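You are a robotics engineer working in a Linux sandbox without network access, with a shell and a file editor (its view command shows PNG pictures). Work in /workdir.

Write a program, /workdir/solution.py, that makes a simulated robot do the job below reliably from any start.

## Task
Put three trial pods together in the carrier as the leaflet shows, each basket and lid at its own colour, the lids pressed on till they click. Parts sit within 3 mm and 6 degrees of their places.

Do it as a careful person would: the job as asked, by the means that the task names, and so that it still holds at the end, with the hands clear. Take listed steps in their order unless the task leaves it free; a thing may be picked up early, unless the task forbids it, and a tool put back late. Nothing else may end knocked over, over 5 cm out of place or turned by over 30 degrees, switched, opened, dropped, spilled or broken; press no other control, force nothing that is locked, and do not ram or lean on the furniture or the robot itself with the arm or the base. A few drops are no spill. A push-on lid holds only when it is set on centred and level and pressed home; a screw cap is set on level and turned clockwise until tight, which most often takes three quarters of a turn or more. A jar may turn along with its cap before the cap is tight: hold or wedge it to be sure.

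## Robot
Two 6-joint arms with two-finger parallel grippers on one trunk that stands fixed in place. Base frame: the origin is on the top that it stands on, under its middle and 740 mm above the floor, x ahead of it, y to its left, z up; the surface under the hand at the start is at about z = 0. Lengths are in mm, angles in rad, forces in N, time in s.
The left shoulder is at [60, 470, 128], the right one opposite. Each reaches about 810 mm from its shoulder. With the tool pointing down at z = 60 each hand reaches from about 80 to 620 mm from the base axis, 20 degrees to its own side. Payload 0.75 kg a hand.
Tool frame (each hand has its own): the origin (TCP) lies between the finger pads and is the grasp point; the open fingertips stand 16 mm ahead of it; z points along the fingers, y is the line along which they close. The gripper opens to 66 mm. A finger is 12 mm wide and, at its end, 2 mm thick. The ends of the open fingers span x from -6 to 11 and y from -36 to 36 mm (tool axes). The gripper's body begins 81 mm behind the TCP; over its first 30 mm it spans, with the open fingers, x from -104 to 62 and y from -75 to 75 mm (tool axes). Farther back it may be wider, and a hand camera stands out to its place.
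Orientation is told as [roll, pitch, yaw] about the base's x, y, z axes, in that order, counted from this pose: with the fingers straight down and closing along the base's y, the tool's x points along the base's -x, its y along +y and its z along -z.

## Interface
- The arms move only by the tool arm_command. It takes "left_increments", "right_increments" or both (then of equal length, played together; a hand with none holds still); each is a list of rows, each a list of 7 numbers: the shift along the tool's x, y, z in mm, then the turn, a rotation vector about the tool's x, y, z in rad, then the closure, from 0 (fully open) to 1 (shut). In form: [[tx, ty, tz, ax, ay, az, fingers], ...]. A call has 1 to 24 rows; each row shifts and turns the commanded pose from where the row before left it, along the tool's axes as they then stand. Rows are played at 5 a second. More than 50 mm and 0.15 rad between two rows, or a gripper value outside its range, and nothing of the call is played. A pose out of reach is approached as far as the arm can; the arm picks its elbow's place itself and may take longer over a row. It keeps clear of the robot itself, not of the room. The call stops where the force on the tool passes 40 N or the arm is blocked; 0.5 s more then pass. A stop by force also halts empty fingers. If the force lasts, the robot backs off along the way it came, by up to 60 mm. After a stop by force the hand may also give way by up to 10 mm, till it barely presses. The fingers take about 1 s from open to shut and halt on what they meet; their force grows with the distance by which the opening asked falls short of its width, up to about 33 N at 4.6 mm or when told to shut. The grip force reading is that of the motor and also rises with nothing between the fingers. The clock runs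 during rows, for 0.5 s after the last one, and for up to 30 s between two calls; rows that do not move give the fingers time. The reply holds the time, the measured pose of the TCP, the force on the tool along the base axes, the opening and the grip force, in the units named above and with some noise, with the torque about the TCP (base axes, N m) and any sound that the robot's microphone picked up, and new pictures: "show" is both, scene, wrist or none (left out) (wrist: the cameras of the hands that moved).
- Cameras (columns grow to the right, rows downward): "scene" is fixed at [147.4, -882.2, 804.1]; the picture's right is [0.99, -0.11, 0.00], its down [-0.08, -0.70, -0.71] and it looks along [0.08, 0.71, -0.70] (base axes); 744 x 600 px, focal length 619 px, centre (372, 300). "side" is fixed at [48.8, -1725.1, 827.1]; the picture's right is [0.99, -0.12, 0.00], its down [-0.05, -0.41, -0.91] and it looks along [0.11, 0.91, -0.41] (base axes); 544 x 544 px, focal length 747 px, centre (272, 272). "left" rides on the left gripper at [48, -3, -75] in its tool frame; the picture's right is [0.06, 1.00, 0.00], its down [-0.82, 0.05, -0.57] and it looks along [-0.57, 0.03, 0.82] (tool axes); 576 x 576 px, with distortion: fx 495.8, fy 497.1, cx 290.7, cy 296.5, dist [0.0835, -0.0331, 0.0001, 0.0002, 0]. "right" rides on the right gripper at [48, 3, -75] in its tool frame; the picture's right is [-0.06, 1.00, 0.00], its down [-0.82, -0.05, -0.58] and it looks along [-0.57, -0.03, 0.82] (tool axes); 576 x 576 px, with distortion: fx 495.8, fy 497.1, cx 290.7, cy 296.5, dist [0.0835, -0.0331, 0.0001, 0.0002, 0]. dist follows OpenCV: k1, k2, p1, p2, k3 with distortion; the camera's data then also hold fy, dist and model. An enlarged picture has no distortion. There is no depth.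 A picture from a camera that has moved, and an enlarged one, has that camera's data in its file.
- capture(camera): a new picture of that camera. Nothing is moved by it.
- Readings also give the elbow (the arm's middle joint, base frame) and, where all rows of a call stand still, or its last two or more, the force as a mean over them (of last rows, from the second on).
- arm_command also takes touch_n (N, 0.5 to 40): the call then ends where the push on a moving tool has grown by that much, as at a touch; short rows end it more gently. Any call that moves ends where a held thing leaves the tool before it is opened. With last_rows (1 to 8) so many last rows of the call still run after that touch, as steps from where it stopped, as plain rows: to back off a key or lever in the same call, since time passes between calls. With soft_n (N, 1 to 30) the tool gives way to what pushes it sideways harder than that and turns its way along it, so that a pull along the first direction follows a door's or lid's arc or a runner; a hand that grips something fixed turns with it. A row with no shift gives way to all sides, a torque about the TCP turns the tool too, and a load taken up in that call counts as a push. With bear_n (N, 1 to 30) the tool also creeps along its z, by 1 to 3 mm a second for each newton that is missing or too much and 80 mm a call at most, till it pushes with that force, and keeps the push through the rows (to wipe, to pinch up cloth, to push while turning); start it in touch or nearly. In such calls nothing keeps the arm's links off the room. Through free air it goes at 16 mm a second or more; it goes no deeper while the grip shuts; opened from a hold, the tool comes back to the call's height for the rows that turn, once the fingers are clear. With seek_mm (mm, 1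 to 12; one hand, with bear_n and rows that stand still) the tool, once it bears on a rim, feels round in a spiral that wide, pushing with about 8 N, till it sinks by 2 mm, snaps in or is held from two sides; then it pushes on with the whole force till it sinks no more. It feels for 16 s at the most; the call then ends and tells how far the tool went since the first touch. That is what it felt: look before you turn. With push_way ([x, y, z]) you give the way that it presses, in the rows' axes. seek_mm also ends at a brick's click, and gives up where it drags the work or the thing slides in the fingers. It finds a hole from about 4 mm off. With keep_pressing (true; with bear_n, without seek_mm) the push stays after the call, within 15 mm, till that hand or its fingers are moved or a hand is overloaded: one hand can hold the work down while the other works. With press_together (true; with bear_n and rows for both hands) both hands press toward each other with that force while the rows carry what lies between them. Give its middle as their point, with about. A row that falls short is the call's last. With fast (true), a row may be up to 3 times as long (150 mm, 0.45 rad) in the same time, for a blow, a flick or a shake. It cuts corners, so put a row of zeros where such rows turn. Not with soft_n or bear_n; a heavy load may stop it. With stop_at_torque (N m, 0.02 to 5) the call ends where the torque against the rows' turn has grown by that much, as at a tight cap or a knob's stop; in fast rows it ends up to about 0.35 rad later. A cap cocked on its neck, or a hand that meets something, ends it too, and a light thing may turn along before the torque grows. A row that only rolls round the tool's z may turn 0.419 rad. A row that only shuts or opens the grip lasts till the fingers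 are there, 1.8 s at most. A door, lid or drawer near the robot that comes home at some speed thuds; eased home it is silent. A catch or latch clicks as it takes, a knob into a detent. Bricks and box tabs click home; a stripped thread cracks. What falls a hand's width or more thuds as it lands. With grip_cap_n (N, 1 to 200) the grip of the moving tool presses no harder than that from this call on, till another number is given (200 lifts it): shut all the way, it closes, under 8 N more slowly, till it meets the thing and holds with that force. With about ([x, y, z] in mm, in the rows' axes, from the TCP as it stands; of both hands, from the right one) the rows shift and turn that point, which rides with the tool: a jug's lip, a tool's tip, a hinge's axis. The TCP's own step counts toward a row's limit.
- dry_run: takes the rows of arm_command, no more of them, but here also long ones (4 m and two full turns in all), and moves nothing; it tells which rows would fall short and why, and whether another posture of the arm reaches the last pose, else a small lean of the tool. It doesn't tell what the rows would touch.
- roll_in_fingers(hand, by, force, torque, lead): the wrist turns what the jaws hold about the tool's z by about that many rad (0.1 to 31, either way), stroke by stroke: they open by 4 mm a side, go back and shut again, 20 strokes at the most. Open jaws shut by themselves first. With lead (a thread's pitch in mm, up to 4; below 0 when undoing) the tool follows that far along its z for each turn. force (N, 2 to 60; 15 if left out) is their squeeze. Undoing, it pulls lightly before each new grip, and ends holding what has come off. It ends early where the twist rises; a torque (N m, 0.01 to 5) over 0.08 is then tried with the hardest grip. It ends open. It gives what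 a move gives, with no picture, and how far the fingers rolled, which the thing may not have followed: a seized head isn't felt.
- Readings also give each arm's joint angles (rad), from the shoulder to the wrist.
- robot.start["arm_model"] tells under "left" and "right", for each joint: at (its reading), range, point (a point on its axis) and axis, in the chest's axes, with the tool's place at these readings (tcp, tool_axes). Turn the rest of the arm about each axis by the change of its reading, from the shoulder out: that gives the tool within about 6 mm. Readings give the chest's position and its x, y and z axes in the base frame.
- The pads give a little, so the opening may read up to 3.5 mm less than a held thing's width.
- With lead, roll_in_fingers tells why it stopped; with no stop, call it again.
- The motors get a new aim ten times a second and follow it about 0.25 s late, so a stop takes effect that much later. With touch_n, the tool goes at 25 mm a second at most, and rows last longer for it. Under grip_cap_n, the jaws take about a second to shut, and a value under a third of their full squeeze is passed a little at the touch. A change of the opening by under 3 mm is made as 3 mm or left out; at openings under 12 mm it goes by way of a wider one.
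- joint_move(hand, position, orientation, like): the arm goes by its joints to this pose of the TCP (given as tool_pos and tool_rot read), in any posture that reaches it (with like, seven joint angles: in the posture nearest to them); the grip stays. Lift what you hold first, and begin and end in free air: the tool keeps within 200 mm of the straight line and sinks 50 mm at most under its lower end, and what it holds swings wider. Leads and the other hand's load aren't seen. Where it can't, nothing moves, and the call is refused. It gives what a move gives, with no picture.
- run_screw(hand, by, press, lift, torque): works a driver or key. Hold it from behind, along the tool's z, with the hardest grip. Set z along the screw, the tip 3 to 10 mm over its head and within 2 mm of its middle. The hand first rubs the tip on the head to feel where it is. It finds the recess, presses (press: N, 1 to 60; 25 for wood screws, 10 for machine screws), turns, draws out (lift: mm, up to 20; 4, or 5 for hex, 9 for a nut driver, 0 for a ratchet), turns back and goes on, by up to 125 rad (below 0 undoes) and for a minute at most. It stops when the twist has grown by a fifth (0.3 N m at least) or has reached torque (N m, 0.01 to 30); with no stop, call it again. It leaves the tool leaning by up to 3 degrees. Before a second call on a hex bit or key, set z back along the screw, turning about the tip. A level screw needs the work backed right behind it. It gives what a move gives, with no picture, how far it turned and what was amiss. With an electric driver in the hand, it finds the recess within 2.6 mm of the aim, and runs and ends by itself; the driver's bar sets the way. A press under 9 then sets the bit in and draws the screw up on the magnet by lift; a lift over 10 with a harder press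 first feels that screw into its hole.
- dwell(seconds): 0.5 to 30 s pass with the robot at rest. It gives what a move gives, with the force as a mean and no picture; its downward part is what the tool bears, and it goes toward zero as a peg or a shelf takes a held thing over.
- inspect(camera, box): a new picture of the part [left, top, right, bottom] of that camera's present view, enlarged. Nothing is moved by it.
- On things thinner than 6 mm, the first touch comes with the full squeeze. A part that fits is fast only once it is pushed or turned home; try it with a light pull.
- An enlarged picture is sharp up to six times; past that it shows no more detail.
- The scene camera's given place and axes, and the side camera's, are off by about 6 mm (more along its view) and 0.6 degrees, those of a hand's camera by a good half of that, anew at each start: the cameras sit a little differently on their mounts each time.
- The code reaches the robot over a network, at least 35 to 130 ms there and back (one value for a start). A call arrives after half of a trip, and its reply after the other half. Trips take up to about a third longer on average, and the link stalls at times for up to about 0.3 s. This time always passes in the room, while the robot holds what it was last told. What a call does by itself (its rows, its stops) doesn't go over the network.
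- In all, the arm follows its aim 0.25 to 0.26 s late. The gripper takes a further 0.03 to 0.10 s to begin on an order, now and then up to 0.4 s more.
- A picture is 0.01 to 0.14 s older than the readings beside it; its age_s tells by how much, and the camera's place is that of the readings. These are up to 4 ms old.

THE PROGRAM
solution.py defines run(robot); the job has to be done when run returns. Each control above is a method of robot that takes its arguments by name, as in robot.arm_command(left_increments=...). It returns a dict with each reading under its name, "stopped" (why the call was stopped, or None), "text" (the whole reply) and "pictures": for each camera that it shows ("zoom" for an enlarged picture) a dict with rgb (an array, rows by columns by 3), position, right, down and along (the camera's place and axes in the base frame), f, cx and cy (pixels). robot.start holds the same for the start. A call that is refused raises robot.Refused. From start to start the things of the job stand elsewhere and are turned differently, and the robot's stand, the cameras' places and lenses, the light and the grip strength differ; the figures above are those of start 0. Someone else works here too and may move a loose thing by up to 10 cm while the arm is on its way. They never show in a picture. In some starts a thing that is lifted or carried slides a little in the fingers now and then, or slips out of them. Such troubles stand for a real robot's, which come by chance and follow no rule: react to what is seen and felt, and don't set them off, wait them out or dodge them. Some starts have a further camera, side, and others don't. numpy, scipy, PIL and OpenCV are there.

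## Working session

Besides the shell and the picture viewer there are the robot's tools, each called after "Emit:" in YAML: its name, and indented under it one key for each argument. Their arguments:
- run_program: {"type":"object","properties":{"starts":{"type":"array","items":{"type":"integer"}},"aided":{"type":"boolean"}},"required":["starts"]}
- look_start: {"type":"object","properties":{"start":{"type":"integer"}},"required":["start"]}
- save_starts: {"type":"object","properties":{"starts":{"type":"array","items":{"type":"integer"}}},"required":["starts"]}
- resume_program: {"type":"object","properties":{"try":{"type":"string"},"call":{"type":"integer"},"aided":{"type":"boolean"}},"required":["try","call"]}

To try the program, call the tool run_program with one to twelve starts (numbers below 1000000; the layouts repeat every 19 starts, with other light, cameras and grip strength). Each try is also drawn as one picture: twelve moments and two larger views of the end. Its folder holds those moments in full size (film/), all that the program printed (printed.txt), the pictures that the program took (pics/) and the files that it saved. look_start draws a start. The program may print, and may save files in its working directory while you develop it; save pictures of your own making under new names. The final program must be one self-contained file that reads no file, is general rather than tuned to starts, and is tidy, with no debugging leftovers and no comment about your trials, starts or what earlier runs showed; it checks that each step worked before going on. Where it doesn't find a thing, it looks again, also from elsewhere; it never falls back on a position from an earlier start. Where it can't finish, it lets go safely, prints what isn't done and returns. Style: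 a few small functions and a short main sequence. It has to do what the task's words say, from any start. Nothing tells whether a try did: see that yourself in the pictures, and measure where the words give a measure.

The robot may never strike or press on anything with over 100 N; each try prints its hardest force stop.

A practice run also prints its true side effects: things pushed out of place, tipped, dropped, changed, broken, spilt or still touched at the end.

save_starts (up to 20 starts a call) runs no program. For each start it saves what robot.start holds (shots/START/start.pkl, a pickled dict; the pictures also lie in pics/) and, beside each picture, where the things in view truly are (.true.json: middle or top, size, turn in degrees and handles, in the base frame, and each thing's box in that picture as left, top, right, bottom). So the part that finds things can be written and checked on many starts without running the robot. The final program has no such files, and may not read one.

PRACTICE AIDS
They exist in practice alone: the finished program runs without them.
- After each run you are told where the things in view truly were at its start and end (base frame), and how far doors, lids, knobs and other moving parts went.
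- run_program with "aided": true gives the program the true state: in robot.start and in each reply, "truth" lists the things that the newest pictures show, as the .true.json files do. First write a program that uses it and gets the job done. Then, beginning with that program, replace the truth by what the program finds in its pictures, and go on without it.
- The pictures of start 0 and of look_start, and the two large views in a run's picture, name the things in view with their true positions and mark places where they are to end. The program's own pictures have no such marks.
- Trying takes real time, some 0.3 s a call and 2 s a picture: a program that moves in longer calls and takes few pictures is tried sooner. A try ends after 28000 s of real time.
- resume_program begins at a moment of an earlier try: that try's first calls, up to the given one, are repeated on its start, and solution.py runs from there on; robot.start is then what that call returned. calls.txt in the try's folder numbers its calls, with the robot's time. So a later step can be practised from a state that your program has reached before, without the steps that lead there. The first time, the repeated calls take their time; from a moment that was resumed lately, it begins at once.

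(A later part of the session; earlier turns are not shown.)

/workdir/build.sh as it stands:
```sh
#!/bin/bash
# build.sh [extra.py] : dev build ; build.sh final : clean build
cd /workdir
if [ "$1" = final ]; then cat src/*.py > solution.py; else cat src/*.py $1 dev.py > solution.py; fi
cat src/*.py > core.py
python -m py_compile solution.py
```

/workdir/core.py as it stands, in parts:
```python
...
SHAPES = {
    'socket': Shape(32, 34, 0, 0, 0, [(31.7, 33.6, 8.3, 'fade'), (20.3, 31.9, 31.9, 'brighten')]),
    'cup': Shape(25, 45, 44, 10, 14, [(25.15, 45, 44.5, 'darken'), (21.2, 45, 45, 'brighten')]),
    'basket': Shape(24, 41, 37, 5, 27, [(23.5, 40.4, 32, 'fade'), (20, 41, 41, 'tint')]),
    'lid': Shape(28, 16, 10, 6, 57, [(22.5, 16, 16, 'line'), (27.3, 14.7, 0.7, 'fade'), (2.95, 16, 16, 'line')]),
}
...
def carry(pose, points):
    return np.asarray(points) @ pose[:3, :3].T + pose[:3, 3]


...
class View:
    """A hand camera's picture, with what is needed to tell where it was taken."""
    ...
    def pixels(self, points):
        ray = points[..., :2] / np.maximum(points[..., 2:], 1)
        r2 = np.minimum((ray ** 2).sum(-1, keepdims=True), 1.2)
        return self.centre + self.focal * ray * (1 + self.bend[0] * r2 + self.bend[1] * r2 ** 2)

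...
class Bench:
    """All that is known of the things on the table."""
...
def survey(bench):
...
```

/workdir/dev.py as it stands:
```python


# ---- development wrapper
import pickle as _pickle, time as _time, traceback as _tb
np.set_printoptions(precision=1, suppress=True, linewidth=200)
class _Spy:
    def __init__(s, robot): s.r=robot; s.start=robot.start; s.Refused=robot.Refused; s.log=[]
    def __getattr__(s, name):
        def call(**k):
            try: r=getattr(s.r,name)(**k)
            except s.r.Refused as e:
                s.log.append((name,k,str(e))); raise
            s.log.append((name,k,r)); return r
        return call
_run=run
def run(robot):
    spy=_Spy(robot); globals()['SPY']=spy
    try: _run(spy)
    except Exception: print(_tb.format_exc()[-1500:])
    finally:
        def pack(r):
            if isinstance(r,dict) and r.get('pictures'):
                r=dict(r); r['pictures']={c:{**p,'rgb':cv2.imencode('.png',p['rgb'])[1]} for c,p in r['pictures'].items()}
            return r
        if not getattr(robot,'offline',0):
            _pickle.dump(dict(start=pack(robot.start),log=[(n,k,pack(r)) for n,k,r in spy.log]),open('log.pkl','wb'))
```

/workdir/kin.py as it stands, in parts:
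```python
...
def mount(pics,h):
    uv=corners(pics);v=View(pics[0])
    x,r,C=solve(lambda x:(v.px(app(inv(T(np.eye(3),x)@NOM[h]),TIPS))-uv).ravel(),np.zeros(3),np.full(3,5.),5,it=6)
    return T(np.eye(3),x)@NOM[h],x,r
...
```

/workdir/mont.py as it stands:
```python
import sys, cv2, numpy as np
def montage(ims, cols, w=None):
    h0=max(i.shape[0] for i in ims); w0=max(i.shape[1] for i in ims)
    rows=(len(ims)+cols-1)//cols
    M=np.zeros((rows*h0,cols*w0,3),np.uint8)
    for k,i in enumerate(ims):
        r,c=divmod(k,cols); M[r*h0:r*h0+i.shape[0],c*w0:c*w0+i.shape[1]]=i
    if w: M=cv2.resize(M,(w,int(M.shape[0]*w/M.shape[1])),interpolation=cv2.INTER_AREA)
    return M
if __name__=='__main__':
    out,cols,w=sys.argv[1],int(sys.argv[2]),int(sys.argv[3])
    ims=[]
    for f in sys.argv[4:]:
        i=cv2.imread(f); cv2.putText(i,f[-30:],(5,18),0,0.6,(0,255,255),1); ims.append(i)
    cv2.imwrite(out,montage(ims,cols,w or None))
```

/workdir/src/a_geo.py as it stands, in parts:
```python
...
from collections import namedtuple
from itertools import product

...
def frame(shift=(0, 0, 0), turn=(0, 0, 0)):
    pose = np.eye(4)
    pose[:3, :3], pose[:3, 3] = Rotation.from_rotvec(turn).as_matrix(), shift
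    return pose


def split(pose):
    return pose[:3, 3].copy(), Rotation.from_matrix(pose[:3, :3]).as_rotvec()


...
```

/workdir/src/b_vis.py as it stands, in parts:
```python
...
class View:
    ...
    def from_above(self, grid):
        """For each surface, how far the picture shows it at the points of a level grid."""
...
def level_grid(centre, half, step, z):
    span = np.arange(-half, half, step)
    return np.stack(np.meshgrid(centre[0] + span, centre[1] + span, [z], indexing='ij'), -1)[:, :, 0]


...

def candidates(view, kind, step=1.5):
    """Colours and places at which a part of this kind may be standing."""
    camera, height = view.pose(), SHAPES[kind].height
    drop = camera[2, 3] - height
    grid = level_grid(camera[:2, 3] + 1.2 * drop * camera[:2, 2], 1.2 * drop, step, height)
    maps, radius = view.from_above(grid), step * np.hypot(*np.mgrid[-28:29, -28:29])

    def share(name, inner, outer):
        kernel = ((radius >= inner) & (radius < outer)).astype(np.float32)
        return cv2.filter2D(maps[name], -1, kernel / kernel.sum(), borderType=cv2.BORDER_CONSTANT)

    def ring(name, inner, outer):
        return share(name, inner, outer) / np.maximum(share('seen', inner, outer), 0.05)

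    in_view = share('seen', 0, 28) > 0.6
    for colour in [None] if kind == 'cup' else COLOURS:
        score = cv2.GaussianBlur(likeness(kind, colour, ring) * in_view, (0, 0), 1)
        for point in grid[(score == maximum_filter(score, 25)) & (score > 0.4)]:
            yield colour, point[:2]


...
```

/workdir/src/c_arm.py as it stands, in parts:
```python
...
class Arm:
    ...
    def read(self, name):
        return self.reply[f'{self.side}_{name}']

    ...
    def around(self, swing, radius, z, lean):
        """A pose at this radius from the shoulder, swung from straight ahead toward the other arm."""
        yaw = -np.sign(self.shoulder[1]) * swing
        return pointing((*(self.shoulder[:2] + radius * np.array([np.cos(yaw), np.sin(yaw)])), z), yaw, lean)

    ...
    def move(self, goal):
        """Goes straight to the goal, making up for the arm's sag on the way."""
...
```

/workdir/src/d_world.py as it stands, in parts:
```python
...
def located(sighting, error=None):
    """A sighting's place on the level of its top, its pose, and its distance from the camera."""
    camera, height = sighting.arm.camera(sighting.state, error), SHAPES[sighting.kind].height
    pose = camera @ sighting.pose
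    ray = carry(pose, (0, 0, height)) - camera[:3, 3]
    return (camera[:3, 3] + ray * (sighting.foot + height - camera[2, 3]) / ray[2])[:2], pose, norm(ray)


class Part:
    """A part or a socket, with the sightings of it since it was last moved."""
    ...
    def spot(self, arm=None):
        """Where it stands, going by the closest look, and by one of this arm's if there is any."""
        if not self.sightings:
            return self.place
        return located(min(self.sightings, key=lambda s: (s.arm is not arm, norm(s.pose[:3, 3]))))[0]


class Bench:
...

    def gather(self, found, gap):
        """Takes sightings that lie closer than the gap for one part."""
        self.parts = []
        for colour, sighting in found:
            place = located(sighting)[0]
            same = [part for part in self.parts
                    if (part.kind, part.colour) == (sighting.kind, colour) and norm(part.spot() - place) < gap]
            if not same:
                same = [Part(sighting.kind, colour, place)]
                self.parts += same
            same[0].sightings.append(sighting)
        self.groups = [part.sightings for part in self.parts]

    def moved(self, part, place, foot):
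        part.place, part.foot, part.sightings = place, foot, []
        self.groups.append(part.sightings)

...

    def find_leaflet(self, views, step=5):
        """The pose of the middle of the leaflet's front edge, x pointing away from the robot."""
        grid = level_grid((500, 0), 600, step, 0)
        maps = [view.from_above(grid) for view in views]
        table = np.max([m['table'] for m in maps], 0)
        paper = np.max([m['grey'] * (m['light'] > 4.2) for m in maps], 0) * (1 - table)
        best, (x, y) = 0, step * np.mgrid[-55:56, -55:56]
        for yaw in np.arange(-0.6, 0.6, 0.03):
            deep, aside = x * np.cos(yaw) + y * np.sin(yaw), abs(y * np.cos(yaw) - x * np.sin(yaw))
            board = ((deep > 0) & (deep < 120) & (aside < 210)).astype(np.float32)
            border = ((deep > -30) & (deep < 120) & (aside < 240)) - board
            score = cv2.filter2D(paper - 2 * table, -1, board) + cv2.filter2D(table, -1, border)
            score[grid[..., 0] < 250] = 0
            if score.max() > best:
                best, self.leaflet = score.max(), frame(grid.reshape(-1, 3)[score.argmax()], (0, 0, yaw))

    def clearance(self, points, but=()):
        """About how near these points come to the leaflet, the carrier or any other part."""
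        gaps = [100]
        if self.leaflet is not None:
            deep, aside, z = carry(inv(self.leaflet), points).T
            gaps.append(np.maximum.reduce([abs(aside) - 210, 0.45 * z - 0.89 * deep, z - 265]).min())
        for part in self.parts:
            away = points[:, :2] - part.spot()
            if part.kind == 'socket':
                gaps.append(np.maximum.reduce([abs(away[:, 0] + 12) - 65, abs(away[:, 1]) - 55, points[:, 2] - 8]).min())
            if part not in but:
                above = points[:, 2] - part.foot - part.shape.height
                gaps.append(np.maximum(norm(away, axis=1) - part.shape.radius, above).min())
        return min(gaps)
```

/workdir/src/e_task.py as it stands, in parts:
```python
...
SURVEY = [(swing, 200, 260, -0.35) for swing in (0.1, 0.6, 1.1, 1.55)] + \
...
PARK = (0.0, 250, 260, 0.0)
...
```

```bash
cd /workdir; cat > replay.py <<'E'
import pickle,cv2,numpy as np
from mont import montage
np.set_printoptions(precision=2, suppress=True, linewidth=200)
def unpack(r):
    if isinstance(r,dict) and r.get('pictures'):
        r=dict(r); r['pictures']={c:{**p,'rgb':cv2.imdecode(p['rgb'],1)} for c,p in r['pictures'].items()}
    return r
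class End(BaseException): pass
class Fake:
    offline=1
    class Refused(Exception): pass
    def __init__(s,run):
        D=pickle.load(open(run+'/log.pkl','rb')); s.start=unpack(D['start']); s.log=D['log']; s.i=0
    def __getattr__(s,name):
        def call(**k):
            if name=='dry_run' and (s.i>=len(s.log) or s.log[s.i][0]!=name): return dict(text='every row is in reach')
            while s.i<len(s.log) and s.log[s.i][0]=='dry_run' and name!='dry_run': s.i+=1
            if s.i>=len(s.log) or s.log[s.i][0]!=name: raise End(f'diverged at {s.i} {name}')
            s.i+=1; r=s.log[s.i-1][2]
            if isinstance(r,str): raise s.Refused(r)
            return unpack(r)
        return call
def views(run,C,bench=None):
    """all captures of a run as (index, View), with arms set to the last reply"""
    f=Fake(run); b=bench or C.Bench(f); A={a.side:a for a in b.arms}
    for i,(n,k,r) in enumerate(f.log):
        if n=='arm_command' and not isinstance(r,str):
            for h in A:
                if h+'_increments' in k: A[h].reply=r
        if n=='capture' and k['camera'] in A:
            p=unpack(r)['pictures'][k['camera']]; v=C.View(A[k['camera']],p); v.rgb=p['rgb']; v.i=i; yield v
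def draw(C,im,v,kind,M,col=(0,255,255)):
    a=np.linspace(0,6.283,48,endpoint=False); d=np.c_[np.cos(a),np.sin(a),0*a]
    for r,t,b,e in C.SHAPES[kind].rims:
        P=d*r; P[:,2]=np.where(d@np.linalg.inv(M)[:3,3]>r,b,t)
        for u in v.pixels(C.carry(M,P)): cv2.circle(im,tuple((u*16).astype(int)),14,col,-1,cv2.LINE_AA,4)
E
cat > t6.py <<'E'
import core as C, sys
from replay import *
f=Fake(sys.argv[1]); b=C.Bench(f); V=list(views(sys.argv[1],C,b))
ims=[]
for v in V[:18]:
    im=v.rgb[...,::-1].copy(); im[v.clear==0]//=2; im[(v.clear==0)]+=np.uint8([0,0,40]); ims.append(im)
cv2.imwrite('tmp/a.png',montage(ims,6,2000))
print(f.log[5][2].keys(), [k for n,k,r in f.log if n=='capture'][0], [r.keys() for n,k,r in f.log if n=='capture'][0])
E
python t6.py runs/007_start12
```

```text
Traceback (most recent call last):
  File "/workdir/t6.py", line 3, in <module>
    f=Fake(sys.argv[1]); b=C.Bench(f); V=list(views(sys.argv[1],C,b))
  File "/workdir/replay.py", line 13, in __init__
    D=pickle.load(open(run+'/log.pkl','rb')); s.start=unpack(D['start']); s.log=D['log']; s.i=0
                  ~~~~^^^^^^^^^^^^^^^^^^^^^
FileNotFoundError: [Errno 2] No such file or directory: 'runs/007_start12/log.pkl'
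```

View /workdir/tmp/a.png

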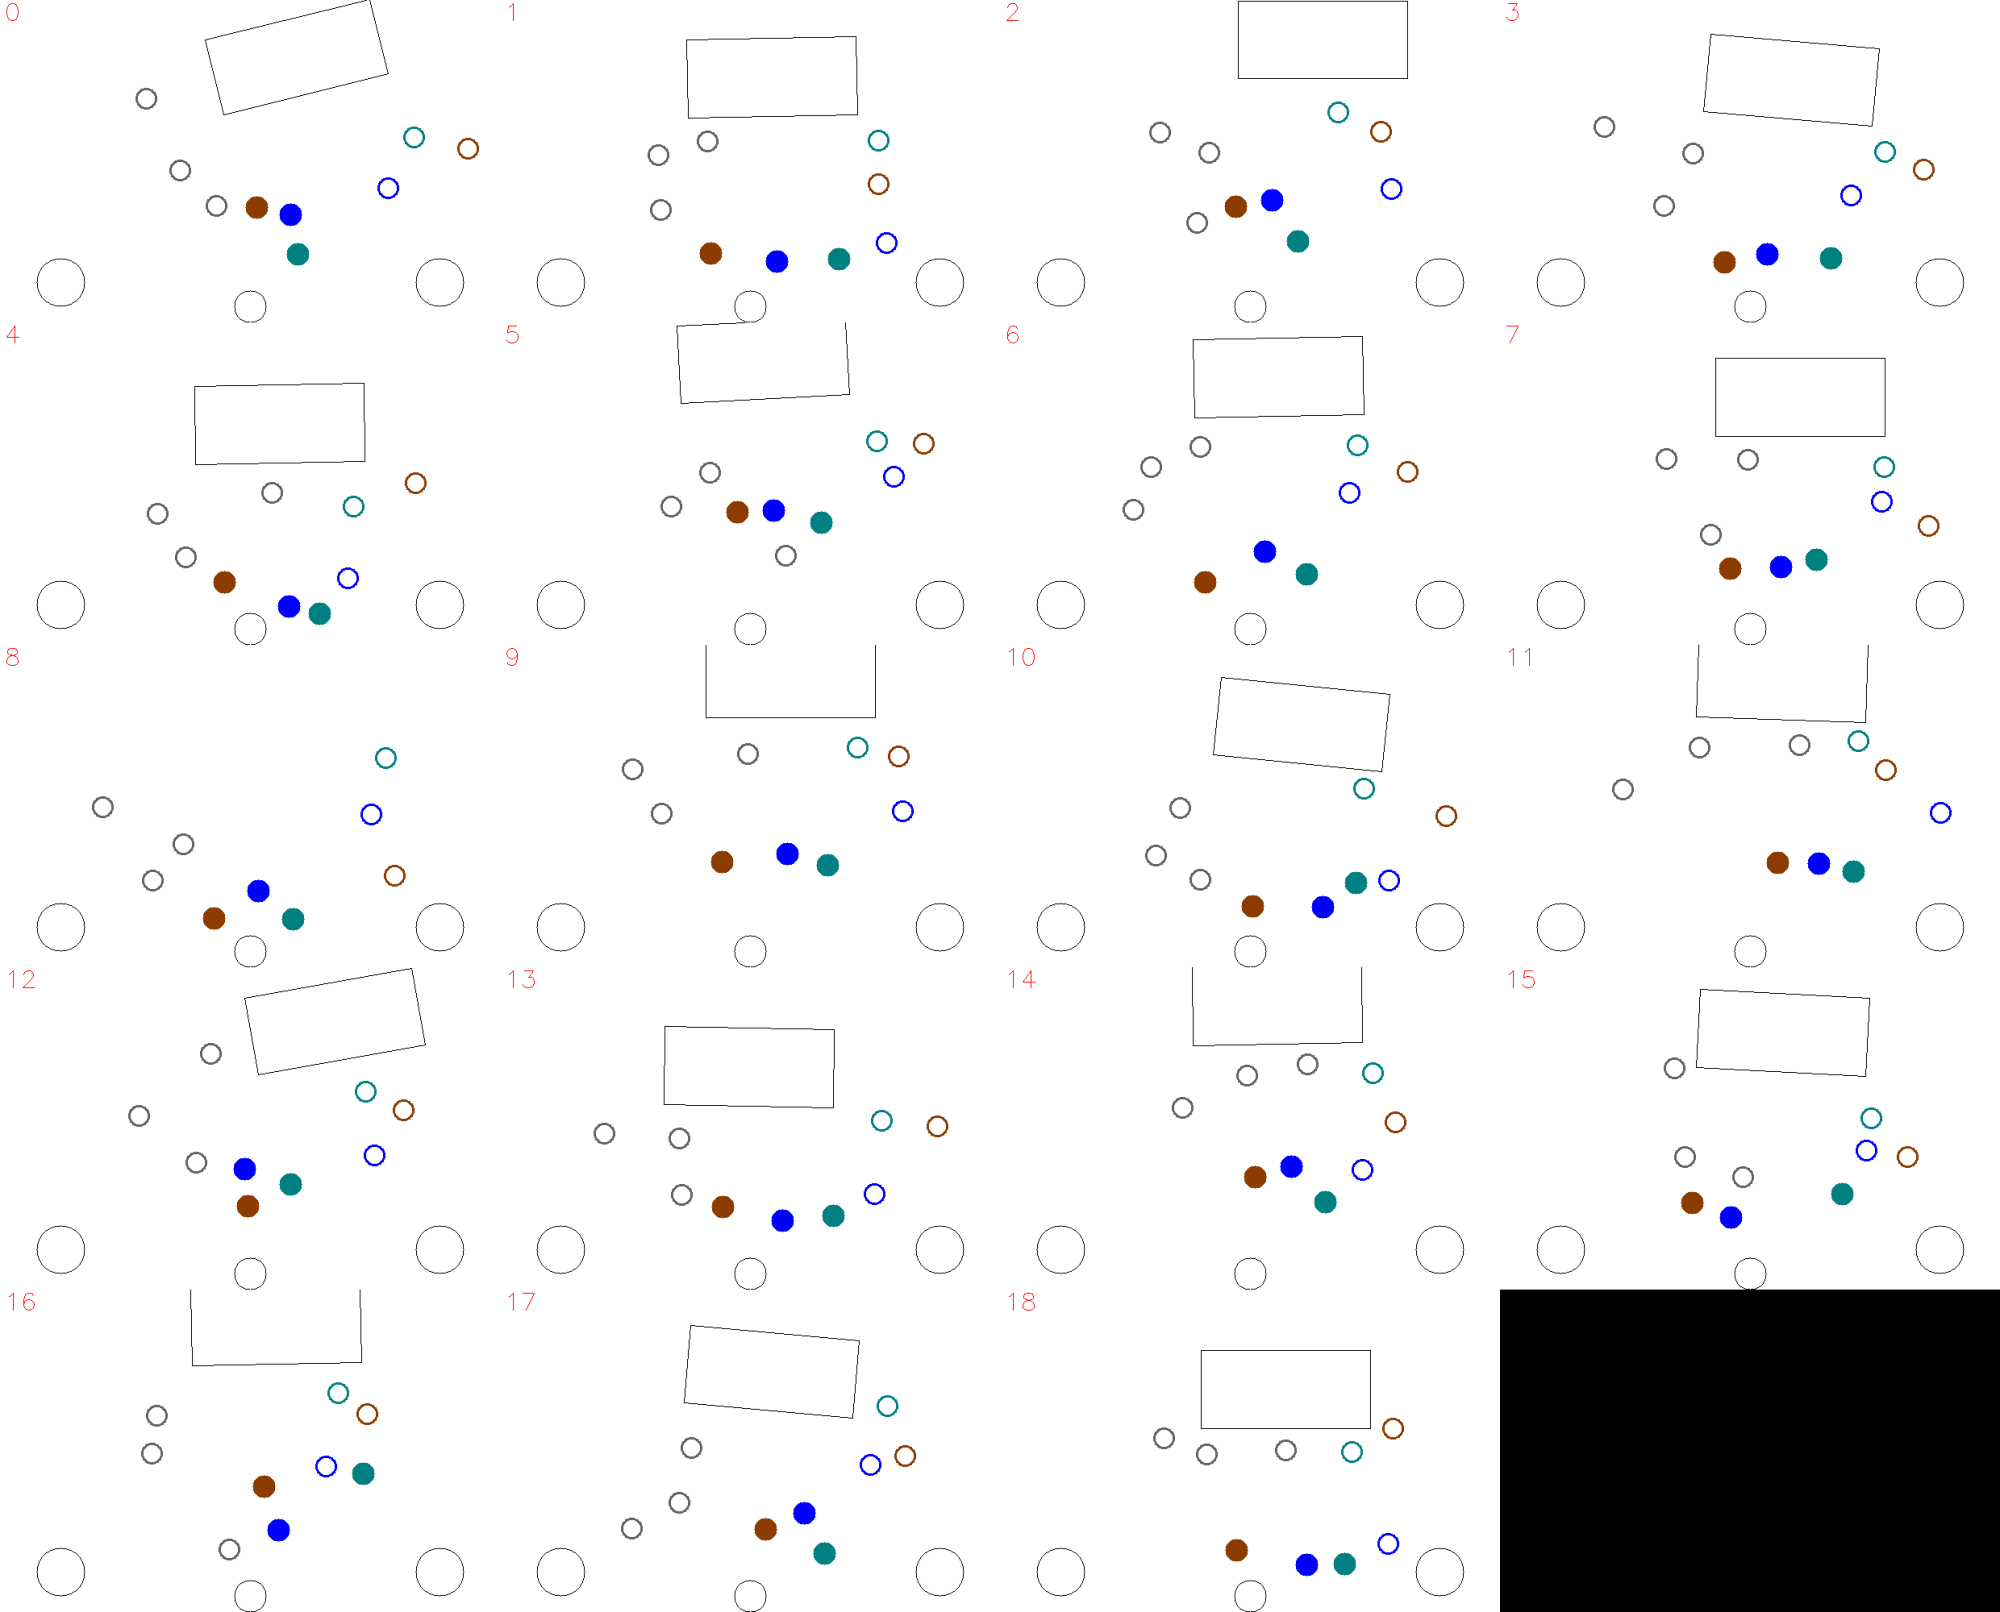

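```bash
cd /workdir; rm tmp/a.png; head -12 runs/007_start12/calls.txt; ls runs/007_start12/pics | grep png | head -8; df -h . | tail -1
python - <<'E'
import re
s=open('dev.py').read()
s=s.replace("if not getattr(robot,'offline',0):","if getattr(robot,'offline',0)!=1:").replace("'rgb':cv2.imencode('.png',p['rgb'])[1]","'rgb':None")
open('dev.py','w').write(s)
s=open('replay.py').read()
s=s.replace("def unpack(r):","def unpack(r,run,i):").replace("cv2.imdecode(p['rgb'],1)","cv2.imread(f'{run}/pics/{i:03d}_{c}.png')[...,::-1].copy()")
s=s.replace("s.start=unpack(D['start'])","s.run=run; s.start=unpack(D['start'],run,0)").replace("return unpack(r)","return unpack(r,s.run,s.i)").replace("p=unpack(r)[","p=unpack(r,run,i+1)[")
open('replay.py','w').write(s)
E
cat > x1.py <<'E'
def run(robot):
    bench=Bench(robot)
    for arm in bench.arms:
        arm.move(arm.around(*PARK))
    for arm in bench.arms:
        for station in SURVEY:
            arm.move(arm.around(*station))
            robot.capture(camera=arm.side)
        arm.move(arm.around(*PARK))
E
./build.sh x1.py
```

```text
1 1.8 s arm_command
2 3.7 s arm_command
3 4.8 s arm_command
4 6.6 s arm_command
5 7.8 s arm_command
6 9.1 s arm_command
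7 9.2 s capture
8 10.9 s arm_command
9 11.0 s capture
10 12.7 s arm_command
11 12.8 s capture
12 14.3 s arm_command
000_left.png
000_right.png
000_scene.png
000_side.png
008_right.png
010_right.png
013_right.png
015_right.png
/dev/vda        252G  2.1G   80G   3% /
```

Emit:
run_program:
  starts: [12,4,18,15,14,17]
  aided: true

```text
start 12: the program ran to its end; ended at 46 s after 45 calls; force stops 0; side effects: none; picture: runs/008_start12/film.png
truly, at the start (base frame, mm): empty pod cup middle [275.0, 133.0, 22.0], turned -78.0 degrees; teal filter basket middle [451.0, -286.0, 21.0], turned -9.0 degrees; empty pod cup middle [545.0, 97.0, 22.0], turned -33.0 degrees; brown filter basket middle [406.0, -380.0, 21.0], turned 124.0 degrees; empty pod cup middle [392.0, 275.0, 22.0], turned 3.0 degrees; blue filter basket middle [294.0, -308.0, 21.0], turned 6.0 degrees; teal pod lid middle [221.0, -101.0, 8.0], turned 113.0 degrees; brown pod lid middle [167.0, 5.0, 8.0], turned 161.0 degrees; blue pod lid middle [260.0, 14.0, 8.0], turned -11.0 degrees; pod leaflet middle [625.0, -211.0, 133.0], turned -80.0 degrees
truly, at the end (base frame, mm): empty pod cup middle [275.0, 133.0, 22.0], turned -78.0 degrees; teal filter basket middle [451.0, -286.0, 21.0], turned -9.0 degrees; empty pod cup middle [545.0, 97.0, 22.0], turned -33.0 degrees; brown filter basket middle [406.0, -380.0, 21.0], turned 124.0 degrees; empty pod cup middle [392.0, 275.0, 22.0], turned 3.0 degrees; blue filter basket middle [294.0, -308.0, 21.0], turned 6.0 degrees; teal pod lid middle [221.0, -101.0, 8.0], turned 113.0 degrees; brown pod lid middle [167.0, 5.0, 8.0], turned 161.0 degrees; blue pod lid middle [260.0, 14.0, 8.0], turned -11.0 degrees; pod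 leaflet middle [625.0, -211.0, 133.0], turned -80.0 degrees

start 4: the program ran to its end; ended at 44 s after 44 calls; force stops 0; side effects: none; picture: runs/008_start4/film.png
truly, at the start (base frame, mm): empty pod cup middle [177.0, 159.0, 22.0], turned 147.0 degrees; teal filter basket middle [304.0, -257.0, 21.0], turned 75.0 degrees; empty pod cup middle [337.0, -55.0, 22.0], turned 141.0 degrees; brown filter basket middle [362.0, -410.0, 21.0], turned -163.0 degrees; empty pod cup middle [285.0, 230.0, 22.0], turned 62.0 degrees; blue filter basket middle [126.0, -242.0, 21.0], turned -176.0 degrees; teal pod lid middle [37.0, -173.0, 8.0], turned 80.0 degrees; brown pod lid middle [116.0, 64.0, 8.0], turned -17.0 degrees; blue pod lid middle [55.0, -96.0, 8.0], turned 5.0 degrees; pod leaflet middle [508.0, -74.0, 133.0], turned -89.0 degrees
truly, at the end (base frame, mm): empty pod cup middle [177.0, 159.0, 22.0], turned 147.0 degrees; teal filter basket middle [304.0, -257.0, 21.0], turned 75.0 degrees; empty pod cup middle [337.0, -55.0, 22.0], turned 141.0 degrees; brown filter basket middle [362.0, -410.0, 21.0], turned -163.0 degrees; empty pod cup middle [285.0, 230.0, 22.0], turned 62.0 degrees; blue filter basket middle [126.0, -242.0, 21.0], turned -176.0 degrees; teal pod lid middle [37.0, -173.0, 8.0], turned 80.0 degrees; brown pod lid middle [116.0, 64.0, 8.0], turned -17.0 degrees; blue pod lid middle [55.0, -96.0, 8.0], turned 5.0 degrees

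start 18: the program ran to its end; ended at 44 s after 45 calls; force stops 0; side effects: none; picture: runs/008_start18/film.png
truly, at the start (base frame, mm): empty pod cup middle [362.0, -88.0, 22.0], turned -15.0 degrees; teal filter basket middle [358.0, -253.0, 21.0], turned -127.0 degrees; empty pod cup middle [391.0, 214.0, 22.0], turned -3.0 degrees; brown filter basket middle [416.0, -355.0, 21.0], turned -171.0 degrees; empty pod cup middle [351.0, 107.0, 22.0], turned -135.0 degrees; blue filter basket middle [130.0, -342.0, 21.0], turned -89.0 degrees; teal pod lid middle [80.0, -235.0, 8.0], turned -57.0 degrees; brown pod lid middle [113.0, 33.0, 8.0], turned 159.0 degrees; blue pod lid middle [78.0, -140.0, 8.0], turned 146.0 degrees; pod leaflet middle [512.0, -89.0, 133.0], turned -90.0 degrees
truly, at the end (base frame, mm): empty pod cup middle [362.0, -88.0, 22.0], turned -15.0 degrees; teal filter basket middle [358.0, -253.0, 21.0], turned -127.0 degrees; empty pod cup middle [391.0, 214.0, 22.0], turned -3.0 degrees; brown filter basket middle [416.0, -355.0, 21.0], turned -171.0 degrees; empty pod cup middle [351.0, 107.0, 22.0], turned -135.0 degrees; blue filter basket middle [130.0, -342.0, 21.0], turned -89.0 degrees; teal pod lid middle [80.0, -235.0, 8.0], turned -57.0 degrees; brown pod lid middle [113.0, 33.0, 8.0], turned 159.0 degrees; blue pod lid middle [78.0, -140.0, 8.0], turned 146.0 degrees

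start 15: the program ran to its end; ended at 41 s after 45 calls; force stops 0; side effects: none; picture: runs/008_start15/film.png
truly, at the start (base frame, mm): empty pod cup middle [239.0, 18.0, 22.0], turned 11.0 degrees; teal filter basket middle [385.0, -301.0, 21.0], turned 84.0 degrees; empty pod cup middle [289.0, 161.0, 22.0], turned -139.0 degrees; brown filter basket middle [290.0, -390.0, 21.0], turned 16.0 degrees; empty pod cup middle [509.0, 187.0, 22.0], turned -21.0 degrees; blue filter basket middle [305.0, -289.0, 21.0], turned -101.0 degrees; teal pod lid middle [198.0, -228.0, 8.0], turned 139.0 degrees; brown pod lid middle [175.0, 143.0, 8.0], turned 109.0 degrees; blue pod lid middle [139.0, 47.0, 8.0], turned -106.0 degrees; pod leaflet middle [597.0, -82.0, 133.0], turned -93.0 degrees
truly, at the end (base frame, mm): empty pod cup middle [239.0, 18.0, 22.0], turned 11.0 degrees; teal filter basket middle [385.0, -301.0, 21.0], turned 84.0 degrees; empty pod cup middle [289.0, 161.0, 22.0], turned -139.0 degrees; brown filter basket middle [290.0, -390.0, 21.0], turned 16.0 degrees; empty pod cup middle [509.0, 187.0, 22.0], turned -21.0 degrees; blue filter basket middle [305.0, -289.0, 21.0], turned -101.0 degrees; teal pod lid middle [198.0, -228.0, 8.0], turned 139.0 degrees; brown pod lid middle [175.0, 143.0, 8.0], turned 109.0 degrees; blue pod lid middle [139.0, 47.0, 8.0], turned -106.0 degrees

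start 14: the program ran to its end; ended at 41 s after 45 calls; force stops 0; side effects: none; picture: runs/008_start14/film.png
truly, at the start (base frame, mm): empty pod cup middle [519.0, -142.0, 22.0], turned -162.0 degrees; teal filter basket middle [498.0, -304.0, 21.0], turned -76.0 degrees; empty pod cup middle [491.0, 8.0, 22.0], turned 132.0 degrees; brown filter basket middle [375.0, -360.0, 21.0], turned 21.0 degrees; empty pod cup middle [411.0, 168.0, 22.0], turned 148.0 degrees; blue filter basket middle [257.0, -278.0, 21.0], turned -91.0 degrees; teal pod lid middle [178.0, -187.0, 8.0], turned -72.0 degrees; brown pod lid middle [239.0, -13.0, 8.0], turned -49.0 degrees; blue pod lid middle [265.0, -102.0, 8.0], turned 102.0 degrees; pod leaflet middle [666.0, -68.0, 133.0], turned -89.0 degrees
truly, at the end (base frame, mm): empty pod cup middle [519.0, -142.0, 22.0], turned -162.0 degrees; teal filter basket middle [498.0, -304.0, 21.0], turned -76.0 degrees; empty pod cup middle [491.0, 8.0, 22.0], turned 132.0 degrees; brown filter basket middle [375.0, -360.0, 21.0], turned 21.0 degrees; empty pod cup middle [411.0, 168.0, 22.0], turned 148.0 degrees; blue filter basket middle [257.0, -278.0, 21.0], turned -91.0 degrees; teal pod lid middle [178.0, -187.0, 8.0], turned -72.0 degrees; brown pod lid middle [239.0, -13.0, 8.0], turned -49.0 degrees; blue pod lid middle [265.0, -102.0, 8.0], turned 102.0 degrees

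start 17: the program ran to its end; ended at 45 s after 45 calls; force stops 0; side effects: none; picture: runs/008_start17/film.png
truly, at the start (base frame, mm): empty pod cup middle [232.0, 175.0, 22.0], turned 178.0 degrees; teal filter basket middle [471.0, -341.0, 21.0], turned -115.0 degrees; empty pod cup middle [167.0, 294.0, 22.0], turned -42.0 degrees; brown filter basket middle [348.0, -384.0, 21.0], turned -156.0 degrees; empty pod cup middle [368.0, 146.0, 22.0], turned -119.0 degrees; blue filter basket middle [325.0, -299.0, 21.0], turned 30.0 degrees; teal pod lid middle [105.0, -184.0, 8.0], turned 58.0 degrees; brown pod lid middle [166.0, -38.0, 8.0], turned 171.0 degrees; blue pod lid middle [205.0, -135.0, 8.0], turned 42.0 degrees; pod leaflet middle [556.0, -54.0, 133.0], turned -95.0 degrees
truly, at the end (base frame, mm): empty pod cup middle [232.0, 175.0, 22.0], turned 178.0 degrees; teal filter basket middle [471.0, -341.0, 21.0], turned -115.0 degrees; empty pod cup middle [167.0, 294.0, 22.0], turned -42.0 degrees; brown filter basket middle [348.0, -384.0, 21.0], turned -156.0 degrees; empty pod cup middle [368.0, 146.0, 22.0], turned -119.0 degrees; blue filter basket middle [325.0, -299.0, 21.0], turned 30.0 degrees; teal pod lid middle [105.0, -184.0, 8.0], turned 58.0 degrees; brown pod lid middle [166.0, -38.0, 8.0], turned 171.0 degrees; blue pod lid middle [205.0, -135.0, 8.0], turned 42.0 degrees
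```

```bash
cd /workdir; python t6.py runs/008_start12
```

```text
[ WARN:0@0.302] global loadsave.cpp:275 findDecoder imread_('runs/008_start12/pics/007_right.png'): can't open/read file: check file path/integrity
Traceback (most recent call last):
  File "/workdir/t6.py", line 3, in <module>
    f=Fake(sys.argv[1]); b=C.Bench(f); V=list(views(sys.argv[1],C,b))
                                         ~~~~^^^^^^^^^^^^^^^^^^^^^^^^
  File "/workdir/replay.py", line 31, in views
    p=unpack(r,run,i+1)['pictures'][k['camera']]; v=C.View(A[k['camera']],p); v.rgb=p['rgb']; v.i=i; yield v
      ~~~~~~^^^^^^^^^^^
  File "/workdir/replay.py", line 6, in unpack
    r=dict(r); r['pictures']={c:{**p,'rgb':cv2.imread(f'{run}/pics/{i:03d}_{c}.png')[...,::-1].copy()} for c,p in r['pictures'].items()}
                                           ~~~~~~~~~~~~~~~~~~~~~~~~~~~~~~~~~~~~~~~~~^^^^^^^^^^
TypeError: 'NoneType' object is not subscriptable
```

```bash
cd /workdir; python - <<'E'
s=open('replay.py').read()
s=s.replace("cv2.imread(f'{run}/pics/{i:03d}_{c}.png')","cv2.imread(p['file'])")
s=s.replace("s.log=D['log']; s.i=0","""s.log=D['log']; s.i=0
        import glob,os
        fs=[f for f in sorted(glob.glob(run+'/pics/*.png'),key=lambda f:int(os.path.basename(f).split('_')[0])) if not os.path.basename(f).startswith('000')]
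        for n,k,r in s.log:
            if isinstance(r,dict):
                for c,p in (r.get('pictures') or {}).items(): p['file']=fs.pop(0); assert c in p['file'] or c=='zoom'""")
s=s.replace("s.run=run; s.start","s.run=run\n        for c,p in D['start']['pictures'].items(): p['file']=f'{run}/pics/000_{c}.png'\n        s.start")
open('replay.py','w').write(s)
E
python t6.py runs/008_start12 && ls tmp/a.png
```

```text
dict_keys(['stopped', 'text', 'clock', 'left_tool_pos', 'left_tool_rot', 'left_ft_force', 'left_torque', 'left_gripper_width', 'left_gripper_force', 'left_joint angles', 'left_elbow', 'right_tool_pos', 'right_tool_rot', 'right_ft_force', 'right_torque', 'right_gripper_width', 'right_gripper_force', 'right_joint angles', 'right_elbow', "right joints allow a turn about the tool's z of", 'chest position', 'chest axes', 'truth', 'pictures']) {'camera': 'right'} dict_keys(['stopped', 'text', 'taken', 'truth', 'pictures'])
tmp/a.png
```

View /workdir/tmp/a.png

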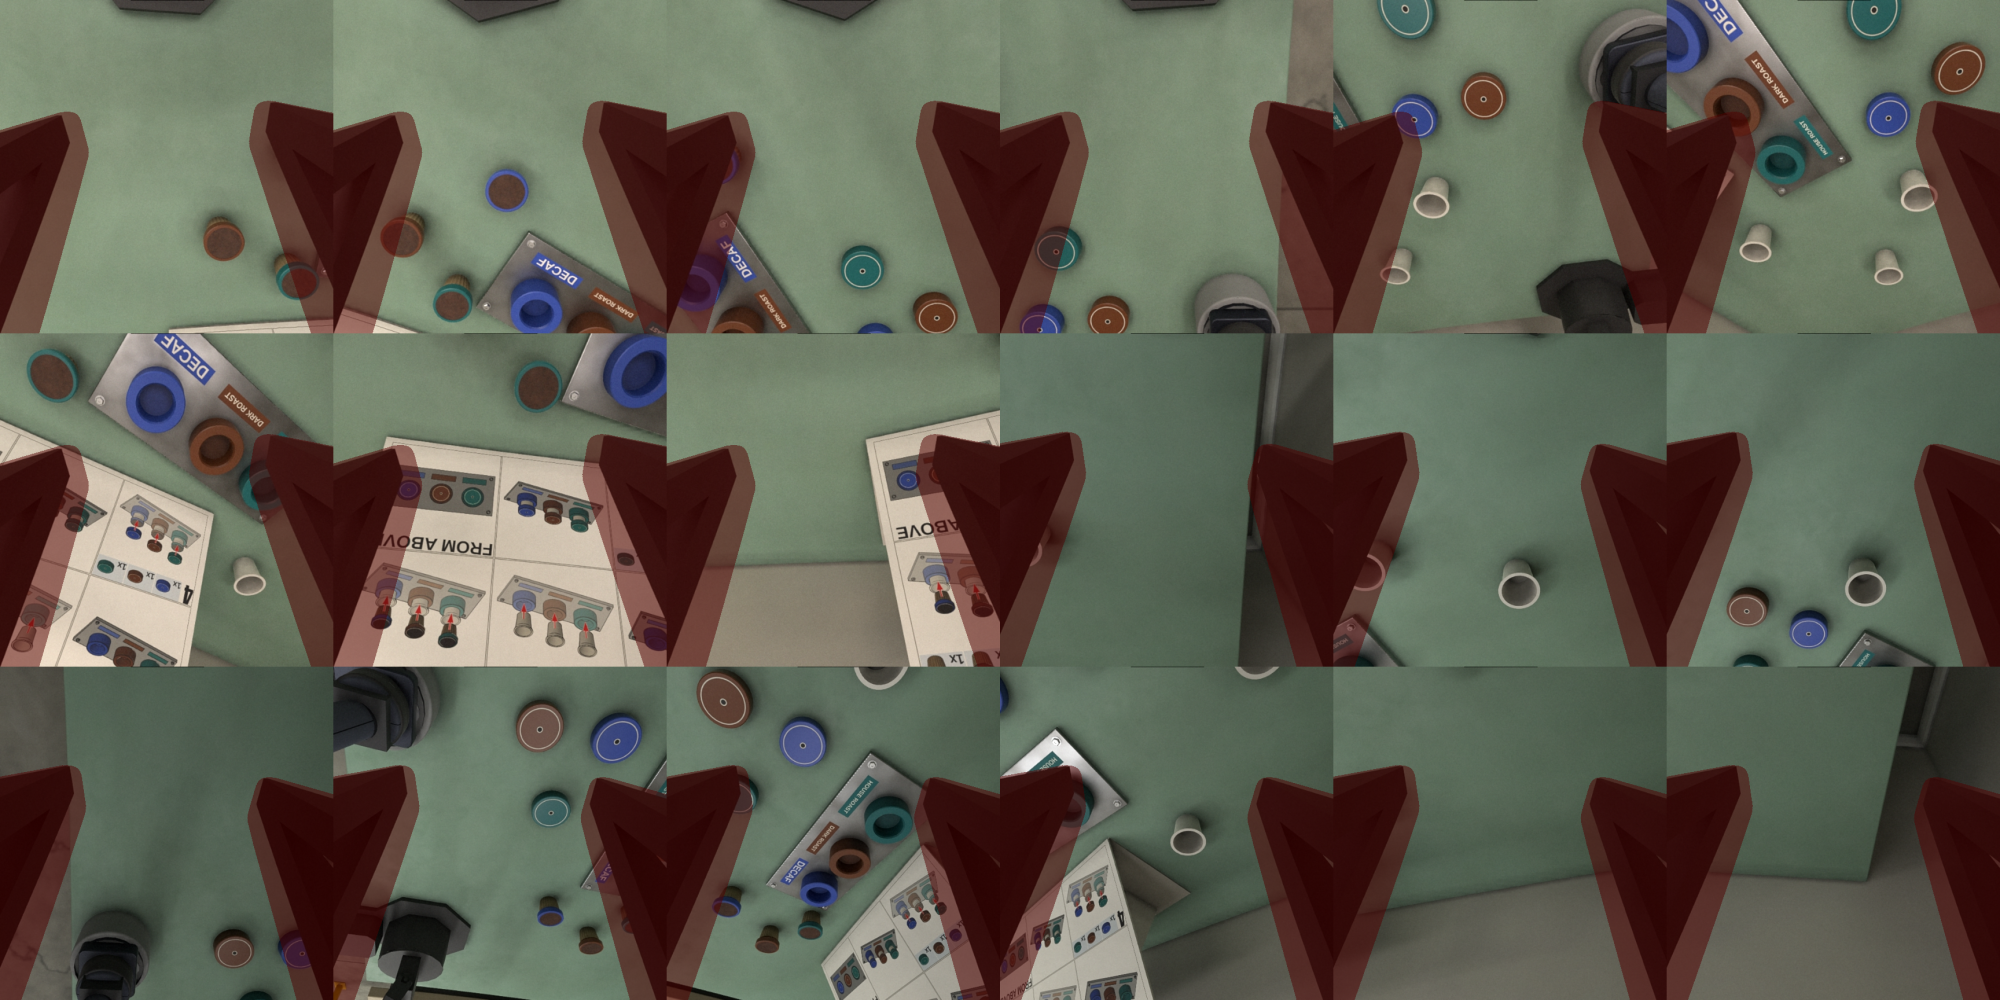

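```bash
cd /workdir; python - <<'E'
def sub(f,a,b):
    s=open(f).read(); assert a in s,(f,a); open(f,'w').write(s.replace(a,b))
sub('src/a_geo.py',"from itertools","from functools import lru_cache\nfrom itertools")
sub('src/b_vis.py',"    def share(name","    @lru_cache(None)\n    def share(name")
sub('src/b_vis.py',"def candidates(view, kind, step=1.5)","def candidates(view, kind, step=2)")
sub('src/b_vis.py',"np.mgrid[-28:29, -28:29]","np.mgrid[-21:22, -21:22]")
sub('src/b_vis.py',"maximum_filter(score, 25)","maximum_filter(score, 19)")
s=open('src/d_world.py').read()
a=s.index("    def gather"); b=s.index("    def moved")
s=s[:a]+'''    def gather(self, found, gap):
        """Takes like sightings within the gap for one part; of unlike ones that overlap, the better counts."""
        self.parts = []
        for colour, sighting in sorted(found, key=lambda f: -f[1].quality):
            place = located(sighting)[0]
            near = [part for part in self.parts if norm(part.spot() - place) < 45]
            if not near:
                near = [Part(sighting.kind, colour, place)]
                self.parts += near
            if (near[0].kind, near[0].colour) == (sighting.kind, colour) and norm(near[0].spot() - place) < gap:
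                near[0].sightings.append(sighting)
        self.groups = [part.sightings for part in self.parts]

'''+s[b:]
a=s.index("    def find_leaflet"); b=s.index("    def clearance")
s=s[:a]+'''    def find_leaflet(self, views, step=5):
        """Finds the middle of the leaflet's front edge: it hides the table, which shows on three sides of it."""
        grid = level_grid((500, 0), 600, step, 0)
        maps = [view.from_above(grid) for view in views]
        table, seen = (np.max([m[name] for m in maps], 0) for name in ('table', 'seen'))
        best, (x, y) = 1.5, step * np.mgrid[-55:56, -55:56]
        for yaw in np.arange(-0.6, 0.6, 0.02):
            deep, aside = x * np.cos(yaw) + y * np.sin(yaw), abs(y * np.cos(yaw) - x * np.sin(yaw))
            zones = ((seen - 3 * table, (deep > 0) & (deep < 100) & (aside < 210)),
                     (table, (deep > -20) & (deep <= 0) & (aside < 210)),
                     (table, (deep > 0) & (deep < 60) & (aside >= 210) & (aside < 240)))
            score = sum(cv2.filter2D(sign, -1, zone / zone.sum()) for sign, zone in zones) * (grid[..., 0] > 250)
            if score.max() > best:
                best, self.leaflet = score.max(), frame(grid.reshape(-1, 3)[score.argmax()], (0, 0, yaw))
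        self.best = best

'''+s[b:]
open('src/d_world.py','w').write(s)
E
./build.sh x1.py
cat > t7.py <<'E'
import core as C, sys, time
from replay import *
for run in sys.argv[1:]:
    f=Fake(run); t=time.process_time(); b=C.Bench(f); V=C.survey(b)
    T={}
    for n,k,r in f.log[:f.i]:
        for x in r.get('truth',[]): T[x['name'],tuple(x['centre'])]=x
    print(run,'cpu %.1f'%(time.process_time()-t),len(b.parts))
    out=[]
    for p in b.parts:
        c=[np.array(x['centre'][:2]) for x in T.values() if p.kind in x['name'] and (p.colour or '') in x['name']]
        e=min((p.spot()-x for x in c),key=np.linalg.norm) if c else p.spot()
        out.append(f'{p} {e.round(1)} n{len(p.sightings)} q{p.sightings[0].quality:.2f}')
    print('   ','; '.join(out))
    L=[x for x in T.values() if 'leaflet' in x['name']]
    if L:
        a=np.radians(L[0]['yaw']+90); print('    leaflet true',np.array(L[0]['centre'][:2])-96.5*np.array([np.cos(a),np.sin(a)]),round(a,2),end=' ')
    print('got',C.split(b.leaflet),b.best)
    for a in b.arms: print('   ',a.side,np.degrees(a.error[:7]),a.error[7:10],np.degrees(a.error[10:]),a.mount[:3,3])
E
python t7.py runs/008_start*
```

```text
runs/008_start12 cpu 10.6 12
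    blue basket [ 4.7 -7.1] n2 q1.00; empty cup [11.7 -4.7] n3 q1.00; empty cup [13.8 -7.1] n3 q1.00; empty cup [11.2 -9.4] n3 q1.00; teal lid [ 8.7 -3.7] n4 q1.00; teal basket [ 4.8 -8.4] n3 q0.99; blue lid [10.4 -5.3] n5 q0.99; brown lid [10.5 -2.3] n8 q0.99; blue socket [ 416.  -197.3] n4 q0.89; brown basket [ 4.6 -7.5] n2 q0.88; teal socket [420.2 -16.9] n2 q0.86; brown socket [ 417.8 -107.1] n3 q0.84
    leaflet true [ 529.97 -227.76] 0.17 got (array([ 540., -240.,    0.]), array([0.  , 0.  , 0.16])) 2.8062754
    right [-0.93 -0.31  0.    0.18 -0.04 -0.38 -1.19] [ 2.36 -2.28  0.35] [-0.    0.02 -0.  ] [ 41.51   3.49 -69.95]
    left [ 0.66 -0.01  0.   -0.12  0.51 -4.63  0.39] [ 3.32 -0.96  0.22] [-0.1  -0.05 -0.05] [ 43.27  -2.19 -77.07]
runs/008_start14 cpu 9.9 12
    blue basket [8.5 1.1] n2 q1.00; brown lid [7.1 1.4] n7 q1.00; blue lid [7.7 1.6] n4 q1.00; teal basket [8.4 1.9] n4 q1.00; empty cup [6.7 2.1] n3 q1.00; empty cup [7.2 1.8] n2 q0.99; empty cup [6.3 1.8] n5 q0.99; teal lid [7.5 1. ] n2 q0.97; blue socket [ 417.3 -189.1] n4 q0.90; brown basket [9.  0.8] n2 q0.88; teal socket [417.4  -7.8] n2 q0.88; brown socket [417.2 -98.8] n3 q0.85
    leaflet true [569.51 -69.68] 0.02 got (array([580., -70.,   0.]), array([0.  , 0.  , 0.02])) 2.8062792
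    right [ 0.58  0.21  0.   -0.23 -1.3  -1.92 -0.06] [ 2.24  0.23 -0.23] [-0.07 -0.06 -0.04] [ 44.13   5.57 -73.38]
    left [ 0.08 -0.11  0.   -0.01 -0.8  -1.14  2.05] [3.03 2.26 0.12] [-0.02  0.07 -0.02] [ 43.38  -4.69 -76.03]
runs/008_start15 cpu 9.4 12
    brown basket [5.4 7.4] n1 q1.00; blue basket [3.1 6.8] n1 q1.00; blue lid [-4.6  1.4] n6 q1.00; empty cup [-6.8  9.7] n3 q1.00; empty cup [-3.4  3.4] n3 q1.00; empty cup [-5.9  3.9] n3 q0.99; teal basket [3.9 8.7] n1 q0.97; brown lid [-5.4  3.3] n3 q0.97; teal lid [1.3 3.2] n2 q0.95; teal socket [355.8  45.9] n2 q0.87; blue socket [ 359.9 -133.1] n3 q0.84; brown socket [357.5 -44.4] n3 q0.82
    leaflet true [500.63 -76.95] -0.05 got (array([500., -65.,   0.]), array([ 0.  ,  0.  , -0.02])) 2.676772
    right [ 0.53 -0.14  0.   -0.21  1.54 -1.63 -3.65] [ 3.26  3.61 -0.44] [-0.07  0.13 -0.03] [ 40.28   6.   -67.03]
    left [-0.43  0.09  0.    0.17 -1.23  2.49  2.63] [ 3.42 -0.31 -0.2 ] [ 0.03  0.04 -0.05] [ 44.3   -3.68 -79.76]
runs/008_start17 cpu 9.6 12
    blue basket [1.3 2. ] n1 q1.00; empty cup [-1.4  1.7] n4 q1.00; empty cup [-1.3  1.8] n2 q1.00; empty cup [-0.5  3. ] n5 q1.00; teal basket [2.1 2.7] n4 q1.00; brown lid [-0.  2.] n6 q0.97; blue lid [0.3 0.8] n2 q0.95; teal lid [0.9 1.3] n3 q0.91; brown basket [2.  1.5] n2 q0.88; blue socket [ 309.9 -138.1] n6 q0.88; teal socket [309.3  42.9] n4 q0.87; brown socket [309.9 -47.9] n4 q0.84
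    leaflet true [459.87 -45.59] -0.09 got (array([465., -45.,   0.]), array([ 0.  ,  0.  , -0.08])) 2.6840723
    right [ 0.38 -0.07  0.   -0.37 -0.32  0.39 -4.56] [ 3.46  0.53 -0.01] [ 0.   -0.02 -0.15] [ 45.46   2.05 -72.49]
    left [ 0.15  0.21  0.    0.05 -1.52 -0.07 -2.73] [ 5.65 -0.56  0.16] [-0.01 -0.12  0.  ] [ 43.43  -2.48 -71.75]
runs/008_start18 cpu 9.6 12
    empty cup [ 9.4 -0.6] n5 q1.00; blue basket [ 8.3 -1.4] n3 q1.00; teal lid [ 8.5 -0.7] n3 q1.00; empty cup [ 9.6 -2. ] n4 q1.00; empty cup [ 9.9 -0.1] n3 q1.00; blue lid [ 9.1 -0.1] n2 q0.99; brown lid [ 9.2 -1. ] n4 q0.97; teal basket [ 9.5 -1.4] n3 q0.97; brown socket [ 268.9 -101.6] n4 q0.88; teal socket [269.4 -11. ] n4 q0.87; blue socket [ 268.9 -191.3] n2 q0.87; brown basket [10.9 -1.8] n2 q0.84
    leaflet true [415.5 -89. ] 0.0 got (array([425., -90.,   0.]), array([ 0.  ,  0.  , -0.02])) 2.7668731
    right [-0.08  0.26  0.   -0.34 -0.39 -2.11 -0.53] [ 3.06  0.41 -0.82] [-0.08  0.07  0.03] [ 47.52   3.19 -76.7 ]
    left [ 0.08 -0.35  0.   -0.15  0.01 -1.43  4.26] [ 0.9   2.22 -0.13] [-0.01 -0.03 -0.15] [ 48.26  -6.43 -77.44]
runs/008_start4 cpu 9.4 12
    teal basket [3.7 0.2] n3 q1.00; blue basket [2.3 1.1] n4 q1.00; empty cup [1.2 0.7] n3 q1.00; empty cup [2.8 0.9] n2 q1.00; empty cup [3.2 0.7] n4 q1.00; brown basket [-244.3  478.5] n1 q1.00; blue lid [2.3 0.8] n1 q0.96; teal lid [2.  0.1] n1 q0.92; brown basket [5.2 0.4] n1 q0.88; blue socket [ 262.3 -139.8] n3 q0.88; teal socket [261.8  40.9] n4 q0.86; brown socket [262.2 -49.6] n4 q0.83
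    leaflet true [411.51 -75.68] 0.02 got (array([415., -75.,   0.]), array([0., 0., 0.])) 2.6541626
    right [ 0.1   0.11  0.   -0.4   0.03 -0.13 -2.17] [ 2.93 -0.2  -0.45] [-0.02  0.07 -0.  ] [ 49.65   2.98 -80.48]
    left [ 0.05 -0.27  0.   -0.18  0.05  0.67  2.75] [ 2.61  3.06 -0.15] [-0.    0.02 -0.08] [ 42.12  -2.84 -73.98]
```

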